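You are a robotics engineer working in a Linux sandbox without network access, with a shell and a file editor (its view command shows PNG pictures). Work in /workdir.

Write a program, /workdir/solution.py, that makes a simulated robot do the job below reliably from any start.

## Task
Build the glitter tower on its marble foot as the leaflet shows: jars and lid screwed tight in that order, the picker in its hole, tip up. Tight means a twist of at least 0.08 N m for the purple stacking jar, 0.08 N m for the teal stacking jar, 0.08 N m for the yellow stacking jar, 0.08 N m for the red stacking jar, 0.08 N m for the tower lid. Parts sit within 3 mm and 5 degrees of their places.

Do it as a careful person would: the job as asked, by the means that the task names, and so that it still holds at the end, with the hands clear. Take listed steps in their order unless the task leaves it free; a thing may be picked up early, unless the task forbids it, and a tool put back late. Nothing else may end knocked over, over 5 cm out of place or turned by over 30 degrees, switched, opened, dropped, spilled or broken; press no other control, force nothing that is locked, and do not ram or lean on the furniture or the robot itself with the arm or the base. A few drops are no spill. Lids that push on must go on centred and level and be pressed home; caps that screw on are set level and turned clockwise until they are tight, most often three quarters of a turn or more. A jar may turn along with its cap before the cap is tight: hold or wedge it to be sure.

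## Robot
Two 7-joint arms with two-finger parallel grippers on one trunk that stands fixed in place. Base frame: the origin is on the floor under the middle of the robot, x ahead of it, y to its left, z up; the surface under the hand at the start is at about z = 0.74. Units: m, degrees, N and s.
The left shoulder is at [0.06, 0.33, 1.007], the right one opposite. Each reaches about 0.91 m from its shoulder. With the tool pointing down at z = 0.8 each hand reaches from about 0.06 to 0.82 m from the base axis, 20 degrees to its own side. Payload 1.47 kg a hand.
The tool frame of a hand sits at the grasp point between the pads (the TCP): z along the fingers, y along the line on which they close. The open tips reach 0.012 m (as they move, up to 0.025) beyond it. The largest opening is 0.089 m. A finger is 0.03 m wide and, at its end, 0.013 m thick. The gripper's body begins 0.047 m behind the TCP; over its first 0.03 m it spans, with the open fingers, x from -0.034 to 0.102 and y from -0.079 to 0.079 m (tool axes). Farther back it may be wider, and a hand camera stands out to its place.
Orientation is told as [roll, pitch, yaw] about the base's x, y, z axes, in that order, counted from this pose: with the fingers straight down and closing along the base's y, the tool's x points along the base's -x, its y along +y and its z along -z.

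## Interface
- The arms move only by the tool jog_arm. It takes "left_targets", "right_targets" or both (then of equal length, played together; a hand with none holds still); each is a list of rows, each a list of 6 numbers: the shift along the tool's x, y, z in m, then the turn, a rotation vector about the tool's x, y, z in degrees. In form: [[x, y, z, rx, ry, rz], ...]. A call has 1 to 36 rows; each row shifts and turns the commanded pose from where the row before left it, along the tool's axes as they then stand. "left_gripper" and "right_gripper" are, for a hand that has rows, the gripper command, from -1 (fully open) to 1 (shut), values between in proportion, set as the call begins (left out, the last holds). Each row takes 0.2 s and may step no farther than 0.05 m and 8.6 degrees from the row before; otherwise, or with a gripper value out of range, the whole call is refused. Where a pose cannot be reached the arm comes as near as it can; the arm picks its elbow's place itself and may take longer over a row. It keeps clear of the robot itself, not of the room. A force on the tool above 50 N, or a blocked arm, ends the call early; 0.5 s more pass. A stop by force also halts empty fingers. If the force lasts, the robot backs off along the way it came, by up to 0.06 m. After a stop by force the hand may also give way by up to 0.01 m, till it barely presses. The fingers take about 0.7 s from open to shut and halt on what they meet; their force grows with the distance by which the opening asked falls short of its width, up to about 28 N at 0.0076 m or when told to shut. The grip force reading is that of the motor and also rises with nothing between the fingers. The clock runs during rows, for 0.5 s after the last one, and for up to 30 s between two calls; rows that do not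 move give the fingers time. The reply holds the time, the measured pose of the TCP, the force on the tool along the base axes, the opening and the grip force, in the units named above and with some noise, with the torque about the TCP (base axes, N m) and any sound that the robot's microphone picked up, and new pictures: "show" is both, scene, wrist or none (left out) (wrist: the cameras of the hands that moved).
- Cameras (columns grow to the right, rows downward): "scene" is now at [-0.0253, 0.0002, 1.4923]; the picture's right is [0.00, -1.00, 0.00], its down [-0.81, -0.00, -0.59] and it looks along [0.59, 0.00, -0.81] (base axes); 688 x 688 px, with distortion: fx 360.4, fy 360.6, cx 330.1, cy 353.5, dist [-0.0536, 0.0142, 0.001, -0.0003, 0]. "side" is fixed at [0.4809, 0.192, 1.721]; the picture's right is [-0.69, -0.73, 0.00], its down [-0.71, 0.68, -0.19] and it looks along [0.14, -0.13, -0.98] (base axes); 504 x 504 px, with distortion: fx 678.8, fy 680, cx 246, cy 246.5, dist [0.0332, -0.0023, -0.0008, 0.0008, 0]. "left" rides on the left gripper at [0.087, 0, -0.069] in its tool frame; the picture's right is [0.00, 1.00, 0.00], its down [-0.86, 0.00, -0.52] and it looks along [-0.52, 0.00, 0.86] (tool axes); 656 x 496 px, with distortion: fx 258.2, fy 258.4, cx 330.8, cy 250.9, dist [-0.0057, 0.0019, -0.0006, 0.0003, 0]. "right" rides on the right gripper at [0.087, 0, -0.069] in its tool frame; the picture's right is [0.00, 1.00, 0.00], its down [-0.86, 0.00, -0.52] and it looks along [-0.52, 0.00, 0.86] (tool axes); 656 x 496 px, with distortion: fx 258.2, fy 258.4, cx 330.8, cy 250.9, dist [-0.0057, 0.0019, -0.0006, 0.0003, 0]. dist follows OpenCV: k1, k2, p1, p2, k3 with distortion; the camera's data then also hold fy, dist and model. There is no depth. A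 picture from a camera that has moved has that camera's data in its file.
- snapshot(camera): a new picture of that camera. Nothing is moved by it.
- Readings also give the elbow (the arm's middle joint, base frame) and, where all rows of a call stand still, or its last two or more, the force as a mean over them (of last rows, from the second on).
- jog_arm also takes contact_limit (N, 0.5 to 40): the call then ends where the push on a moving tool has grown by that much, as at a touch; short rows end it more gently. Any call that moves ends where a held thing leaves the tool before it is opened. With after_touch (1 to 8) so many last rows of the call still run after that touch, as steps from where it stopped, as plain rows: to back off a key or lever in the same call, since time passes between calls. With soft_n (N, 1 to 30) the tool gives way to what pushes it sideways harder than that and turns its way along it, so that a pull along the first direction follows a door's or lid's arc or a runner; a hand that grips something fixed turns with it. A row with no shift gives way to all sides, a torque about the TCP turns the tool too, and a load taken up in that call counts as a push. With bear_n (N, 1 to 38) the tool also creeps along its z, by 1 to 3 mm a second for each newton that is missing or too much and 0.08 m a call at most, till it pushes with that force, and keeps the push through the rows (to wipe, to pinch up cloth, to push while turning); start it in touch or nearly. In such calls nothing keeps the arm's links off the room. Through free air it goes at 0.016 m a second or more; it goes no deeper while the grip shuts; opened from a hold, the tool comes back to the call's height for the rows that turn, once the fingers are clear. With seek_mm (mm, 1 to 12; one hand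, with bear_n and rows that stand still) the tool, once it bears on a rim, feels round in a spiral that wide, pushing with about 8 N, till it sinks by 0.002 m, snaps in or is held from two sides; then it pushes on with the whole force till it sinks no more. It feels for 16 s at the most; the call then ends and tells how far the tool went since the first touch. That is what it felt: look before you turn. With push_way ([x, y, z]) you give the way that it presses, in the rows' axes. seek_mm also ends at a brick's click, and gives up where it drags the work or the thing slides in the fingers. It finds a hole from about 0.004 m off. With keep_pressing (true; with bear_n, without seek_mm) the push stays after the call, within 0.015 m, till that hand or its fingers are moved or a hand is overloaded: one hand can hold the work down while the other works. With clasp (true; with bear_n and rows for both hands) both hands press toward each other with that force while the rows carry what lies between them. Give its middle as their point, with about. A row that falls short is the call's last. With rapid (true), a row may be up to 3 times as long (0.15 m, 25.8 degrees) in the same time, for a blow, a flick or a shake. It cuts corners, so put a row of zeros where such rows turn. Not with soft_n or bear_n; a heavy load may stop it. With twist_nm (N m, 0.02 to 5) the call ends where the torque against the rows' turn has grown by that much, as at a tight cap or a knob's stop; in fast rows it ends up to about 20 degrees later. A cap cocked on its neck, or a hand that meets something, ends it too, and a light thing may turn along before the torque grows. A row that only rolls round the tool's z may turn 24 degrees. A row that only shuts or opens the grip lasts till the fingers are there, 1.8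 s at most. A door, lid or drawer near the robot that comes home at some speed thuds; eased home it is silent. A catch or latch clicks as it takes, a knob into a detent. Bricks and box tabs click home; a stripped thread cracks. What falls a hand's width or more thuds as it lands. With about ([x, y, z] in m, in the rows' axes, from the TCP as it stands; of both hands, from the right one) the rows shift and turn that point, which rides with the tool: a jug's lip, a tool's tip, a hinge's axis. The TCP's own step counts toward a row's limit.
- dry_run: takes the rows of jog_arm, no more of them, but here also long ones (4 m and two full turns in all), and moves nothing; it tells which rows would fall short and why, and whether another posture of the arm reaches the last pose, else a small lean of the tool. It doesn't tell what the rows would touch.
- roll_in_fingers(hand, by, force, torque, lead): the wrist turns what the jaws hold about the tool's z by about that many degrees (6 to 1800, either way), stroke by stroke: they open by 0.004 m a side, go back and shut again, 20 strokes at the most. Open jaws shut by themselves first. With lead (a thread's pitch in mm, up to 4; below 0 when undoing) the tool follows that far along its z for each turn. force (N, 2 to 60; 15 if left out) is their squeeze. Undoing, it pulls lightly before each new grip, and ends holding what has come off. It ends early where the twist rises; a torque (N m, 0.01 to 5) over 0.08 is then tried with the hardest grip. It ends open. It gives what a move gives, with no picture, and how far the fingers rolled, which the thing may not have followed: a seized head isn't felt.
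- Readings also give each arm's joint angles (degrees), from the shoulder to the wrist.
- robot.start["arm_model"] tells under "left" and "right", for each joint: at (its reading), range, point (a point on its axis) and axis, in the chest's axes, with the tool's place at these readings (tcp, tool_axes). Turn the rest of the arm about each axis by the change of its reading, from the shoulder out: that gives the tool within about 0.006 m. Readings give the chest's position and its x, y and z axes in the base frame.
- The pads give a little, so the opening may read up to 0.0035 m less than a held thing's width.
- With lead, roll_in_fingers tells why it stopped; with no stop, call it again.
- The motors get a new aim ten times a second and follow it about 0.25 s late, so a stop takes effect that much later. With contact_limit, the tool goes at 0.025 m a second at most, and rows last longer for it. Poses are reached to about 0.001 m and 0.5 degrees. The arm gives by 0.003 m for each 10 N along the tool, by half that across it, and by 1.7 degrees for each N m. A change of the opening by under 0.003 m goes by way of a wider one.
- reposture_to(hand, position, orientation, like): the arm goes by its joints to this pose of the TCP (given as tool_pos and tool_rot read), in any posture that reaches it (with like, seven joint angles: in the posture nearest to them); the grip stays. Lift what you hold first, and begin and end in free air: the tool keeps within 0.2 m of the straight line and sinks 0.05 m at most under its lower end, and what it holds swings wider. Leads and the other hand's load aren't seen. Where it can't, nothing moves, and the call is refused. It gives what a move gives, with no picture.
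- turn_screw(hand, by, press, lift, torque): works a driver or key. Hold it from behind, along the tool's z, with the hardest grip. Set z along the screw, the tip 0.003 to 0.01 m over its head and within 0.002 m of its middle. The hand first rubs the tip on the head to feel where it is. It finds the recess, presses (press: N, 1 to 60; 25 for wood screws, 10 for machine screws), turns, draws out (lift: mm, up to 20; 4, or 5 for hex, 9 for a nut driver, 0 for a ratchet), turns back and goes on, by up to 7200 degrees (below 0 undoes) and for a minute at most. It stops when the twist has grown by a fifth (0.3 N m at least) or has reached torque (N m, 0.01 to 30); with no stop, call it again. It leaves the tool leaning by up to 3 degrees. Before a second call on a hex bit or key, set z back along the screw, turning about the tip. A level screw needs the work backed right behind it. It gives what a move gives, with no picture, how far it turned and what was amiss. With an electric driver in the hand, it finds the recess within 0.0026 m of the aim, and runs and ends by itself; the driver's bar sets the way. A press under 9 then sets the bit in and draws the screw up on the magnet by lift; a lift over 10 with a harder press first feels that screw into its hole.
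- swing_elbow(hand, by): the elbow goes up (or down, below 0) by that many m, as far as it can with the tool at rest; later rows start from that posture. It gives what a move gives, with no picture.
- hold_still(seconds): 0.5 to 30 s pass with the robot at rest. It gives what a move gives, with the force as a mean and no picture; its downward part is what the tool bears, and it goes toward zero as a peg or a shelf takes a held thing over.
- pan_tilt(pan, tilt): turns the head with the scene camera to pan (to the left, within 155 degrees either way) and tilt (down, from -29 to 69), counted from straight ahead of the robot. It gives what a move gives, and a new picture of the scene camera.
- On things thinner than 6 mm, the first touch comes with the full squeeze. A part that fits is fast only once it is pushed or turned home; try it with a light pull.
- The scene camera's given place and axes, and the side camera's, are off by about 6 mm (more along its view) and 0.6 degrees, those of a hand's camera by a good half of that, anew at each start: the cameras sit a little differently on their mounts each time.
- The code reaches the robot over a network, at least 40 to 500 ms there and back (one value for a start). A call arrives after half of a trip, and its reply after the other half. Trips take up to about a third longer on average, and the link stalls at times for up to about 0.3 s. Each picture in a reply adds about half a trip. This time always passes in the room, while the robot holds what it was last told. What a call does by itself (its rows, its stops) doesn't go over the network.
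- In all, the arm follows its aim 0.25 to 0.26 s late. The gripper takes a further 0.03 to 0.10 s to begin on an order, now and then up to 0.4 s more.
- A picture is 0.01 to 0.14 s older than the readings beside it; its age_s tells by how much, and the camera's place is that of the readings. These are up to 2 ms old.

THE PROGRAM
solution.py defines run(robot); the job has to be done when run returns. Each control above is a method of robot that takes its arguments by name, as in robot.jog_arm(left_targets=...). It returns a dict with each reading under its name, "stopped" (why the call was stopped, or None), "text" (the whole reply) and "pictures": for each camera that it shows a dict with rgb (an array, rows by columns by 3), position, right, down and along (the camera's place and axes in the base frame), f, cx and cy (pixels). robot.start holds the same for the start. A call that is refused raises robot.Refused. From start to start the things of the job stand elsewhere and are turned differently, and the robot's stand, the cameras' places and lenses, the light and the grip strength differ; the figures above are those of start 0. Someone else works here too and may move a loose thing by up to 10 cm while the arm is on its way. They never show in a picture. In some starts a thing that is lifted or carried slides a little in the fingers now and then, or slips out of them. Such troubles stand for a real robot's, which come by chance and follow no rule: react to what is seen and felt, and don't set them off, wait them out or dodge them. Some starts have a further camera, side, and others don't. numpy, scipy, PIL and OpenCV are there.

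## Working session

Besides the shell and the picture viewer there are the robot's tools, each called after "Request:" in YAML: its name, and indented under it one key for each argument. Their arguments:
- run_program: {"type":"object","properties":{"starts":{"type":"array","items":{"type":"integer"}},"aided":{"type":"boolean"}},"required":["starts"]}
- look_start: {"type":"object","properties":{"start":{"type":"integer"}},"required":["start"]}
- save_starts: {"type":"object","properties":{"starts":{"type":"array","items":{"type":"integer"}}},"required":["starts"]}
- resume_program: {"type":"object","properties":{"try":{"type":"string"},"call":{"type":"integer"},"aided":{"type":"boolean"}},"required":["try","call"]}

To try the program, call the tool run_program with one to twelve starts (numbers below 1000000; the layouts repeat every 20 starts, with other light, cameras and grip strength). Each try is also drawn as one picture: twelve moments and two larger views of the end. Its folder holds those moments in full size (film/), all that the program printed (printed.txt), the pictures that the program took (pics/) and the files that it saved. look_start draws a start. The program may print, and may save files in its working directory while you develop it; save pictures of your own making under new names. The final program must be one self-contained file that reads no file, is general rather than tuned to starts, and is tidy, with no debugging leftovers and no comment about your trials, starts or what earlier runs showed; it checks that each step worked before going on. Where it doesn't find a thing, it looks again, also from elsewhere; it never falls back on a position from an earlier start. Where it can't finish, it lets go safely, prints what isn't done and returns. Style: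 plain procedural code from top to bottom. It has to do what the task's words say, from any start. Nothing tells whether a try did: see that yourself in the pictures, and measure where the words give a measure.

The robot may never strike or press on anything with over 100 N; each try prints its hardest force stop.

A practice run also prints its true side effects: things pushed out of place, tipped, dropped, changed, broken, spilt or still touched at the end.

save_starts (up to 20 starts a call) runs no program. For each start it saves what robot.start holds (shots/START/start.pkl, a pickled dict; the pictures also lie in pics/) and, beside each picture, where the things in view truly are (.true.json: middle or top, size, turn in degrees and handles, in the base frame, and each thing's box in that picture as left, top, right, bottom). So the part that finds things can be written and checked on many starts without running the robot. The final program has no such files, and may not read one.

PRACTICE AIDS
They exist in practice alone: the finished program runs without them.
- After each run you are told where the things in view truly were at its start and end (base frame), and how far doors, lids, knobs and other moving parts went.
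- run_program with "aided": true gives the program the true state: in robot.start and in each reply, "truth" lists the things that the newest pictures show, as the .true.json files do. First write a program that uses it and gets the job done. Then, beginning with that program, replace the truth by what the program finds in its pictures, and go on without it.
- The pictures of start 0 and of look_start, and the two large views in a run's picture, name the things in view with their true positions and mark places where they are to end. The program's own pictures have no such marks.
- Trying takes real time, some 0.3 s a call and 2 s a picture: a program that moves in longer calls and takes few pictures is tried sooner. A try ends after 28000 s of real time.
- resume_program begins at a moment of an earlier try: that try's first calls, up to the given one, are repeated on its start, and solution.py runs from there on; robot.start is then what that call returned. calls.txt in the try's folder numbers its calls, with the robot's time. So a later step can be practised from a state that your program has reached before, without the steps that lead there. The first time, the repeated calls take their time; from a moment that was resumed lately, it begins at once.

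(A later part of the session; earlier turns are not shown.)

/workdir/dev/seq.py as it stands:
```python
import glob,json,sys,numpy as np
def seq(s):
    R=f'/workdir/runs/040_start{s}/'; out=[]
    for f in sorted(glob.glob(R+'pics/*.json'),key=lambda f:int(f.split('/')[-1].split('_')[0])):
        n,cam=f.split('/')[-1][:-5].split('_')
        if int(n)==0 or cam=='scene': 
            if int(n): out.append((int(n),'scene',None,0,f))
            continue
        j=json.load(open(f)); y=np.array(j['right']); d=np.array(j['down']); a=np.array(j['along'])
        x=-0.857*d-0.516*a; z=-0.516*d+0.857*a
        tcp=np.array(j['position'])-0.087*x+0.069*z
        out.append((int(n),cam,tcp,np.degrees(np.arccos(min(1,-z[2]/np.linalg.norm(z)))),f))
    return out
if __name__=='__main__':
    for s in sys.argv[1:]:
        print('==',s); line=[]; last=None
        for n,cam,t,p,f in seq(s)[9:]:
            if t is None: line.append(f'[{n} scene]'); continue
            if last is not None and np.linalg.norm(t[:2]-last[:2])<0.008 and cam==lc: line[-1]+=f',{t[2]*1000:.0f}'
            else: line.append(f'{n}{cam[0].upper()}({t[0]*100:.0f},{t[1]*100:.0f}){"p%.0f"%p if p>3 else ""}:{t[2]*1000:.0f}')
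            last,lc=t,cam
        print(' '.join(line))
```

View /workdir/v/final_c.png

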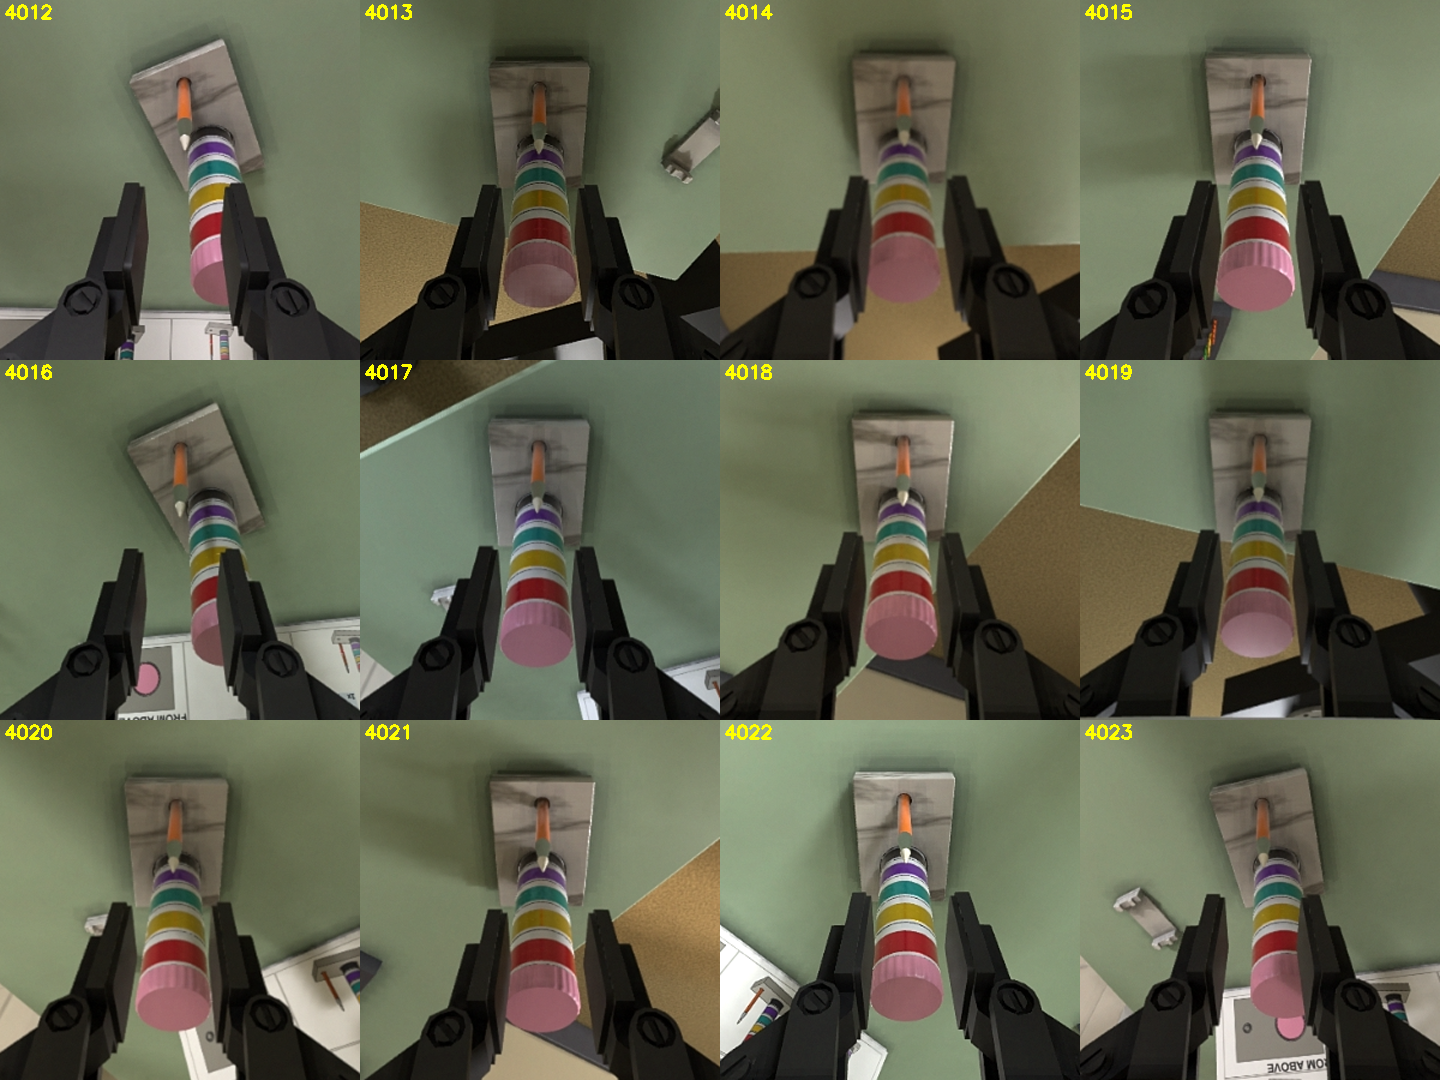

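```bash
cd /workdir && cat > /tmp/f.py <<'E'
import sys
sys.path.insert(0,'/workdir/dev')
from seq import seq
for s,spans in ((4021,[(66,78),(93,108)]),(4015,[(124,131),(239,246)]),(4020,[(289,296)]),(4023,[(285,292)])):
    L=[l.split() for l in open(f'/workdir/runs/040_start{s}/calls.txt')]
    snaps=[i for i,l in enumerate(L) if l[-1] in('snapshot','pan_tilt')]
    P=[p[0] for p in seq(s)]; assert len(P)==len(snaps)
    for a,b in spans:
        i,j=snaps[P.index(a)],snaps[P.index(b)]
        print(s,a,b,[(L[k][-1][:3],round(float(L[k][1])-float(L[k-1][1]),1)) for k in range(i,j+1)])
E
python /tmp/f.py
```

```text
4021 66 78 [('sna', 0.2), ('jog', 2.5), ('jog', 1.7), ('jog', 3.3), ('jog', 1.8), ('jog', 0.9), ('jog', 1.7), ('jog', 1.0), ('jog', 5.2), ('sna', 0.2)]
4021 93 108 [('sna', 0.1), ('jog', 2.6), ('jog', 1.6), ('jog', 3.2), ('jog', 3.7), ('jog', 0.9), ('jog', 3.7), ('jog', 1.6), ('jog', 1.1), ('jog', 1.5), ('jog', 2.3), ('jog', 1.0), ('sna', 0.1)]
4015 124 131 [('sna', 0.1), ('jog', 1.4), ('jog', 2.1), ('jog', 1.7), ('jog', 1.0), ('jog', 1.6), ('sna', 0.1)]
4015 239 246 [('sna', 0.1), ('jog', 1.3), ('jog', 2.3), ('jog', 1.6), ('jog', 1.0), ('jog', 0.9), ('jog', 1.7), ('sna', 0.1)]
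4020 289 296 [('sna', 0.1), ('jog', 1.4), ('jog', 1.0), ('jog', 1.7), ('jog', 1.7), ('jog', 1.3), ('jog', 1.2), ('sna', 0.1)]
4023 285 292 [('sna', 0.4), ('jog', 1.8), ('jog', 1.0), ('jog', 1.9), ('jog', 1.8), ('jog', 1.8), ('jog', 2.2), ('sna', 0.4)]
```

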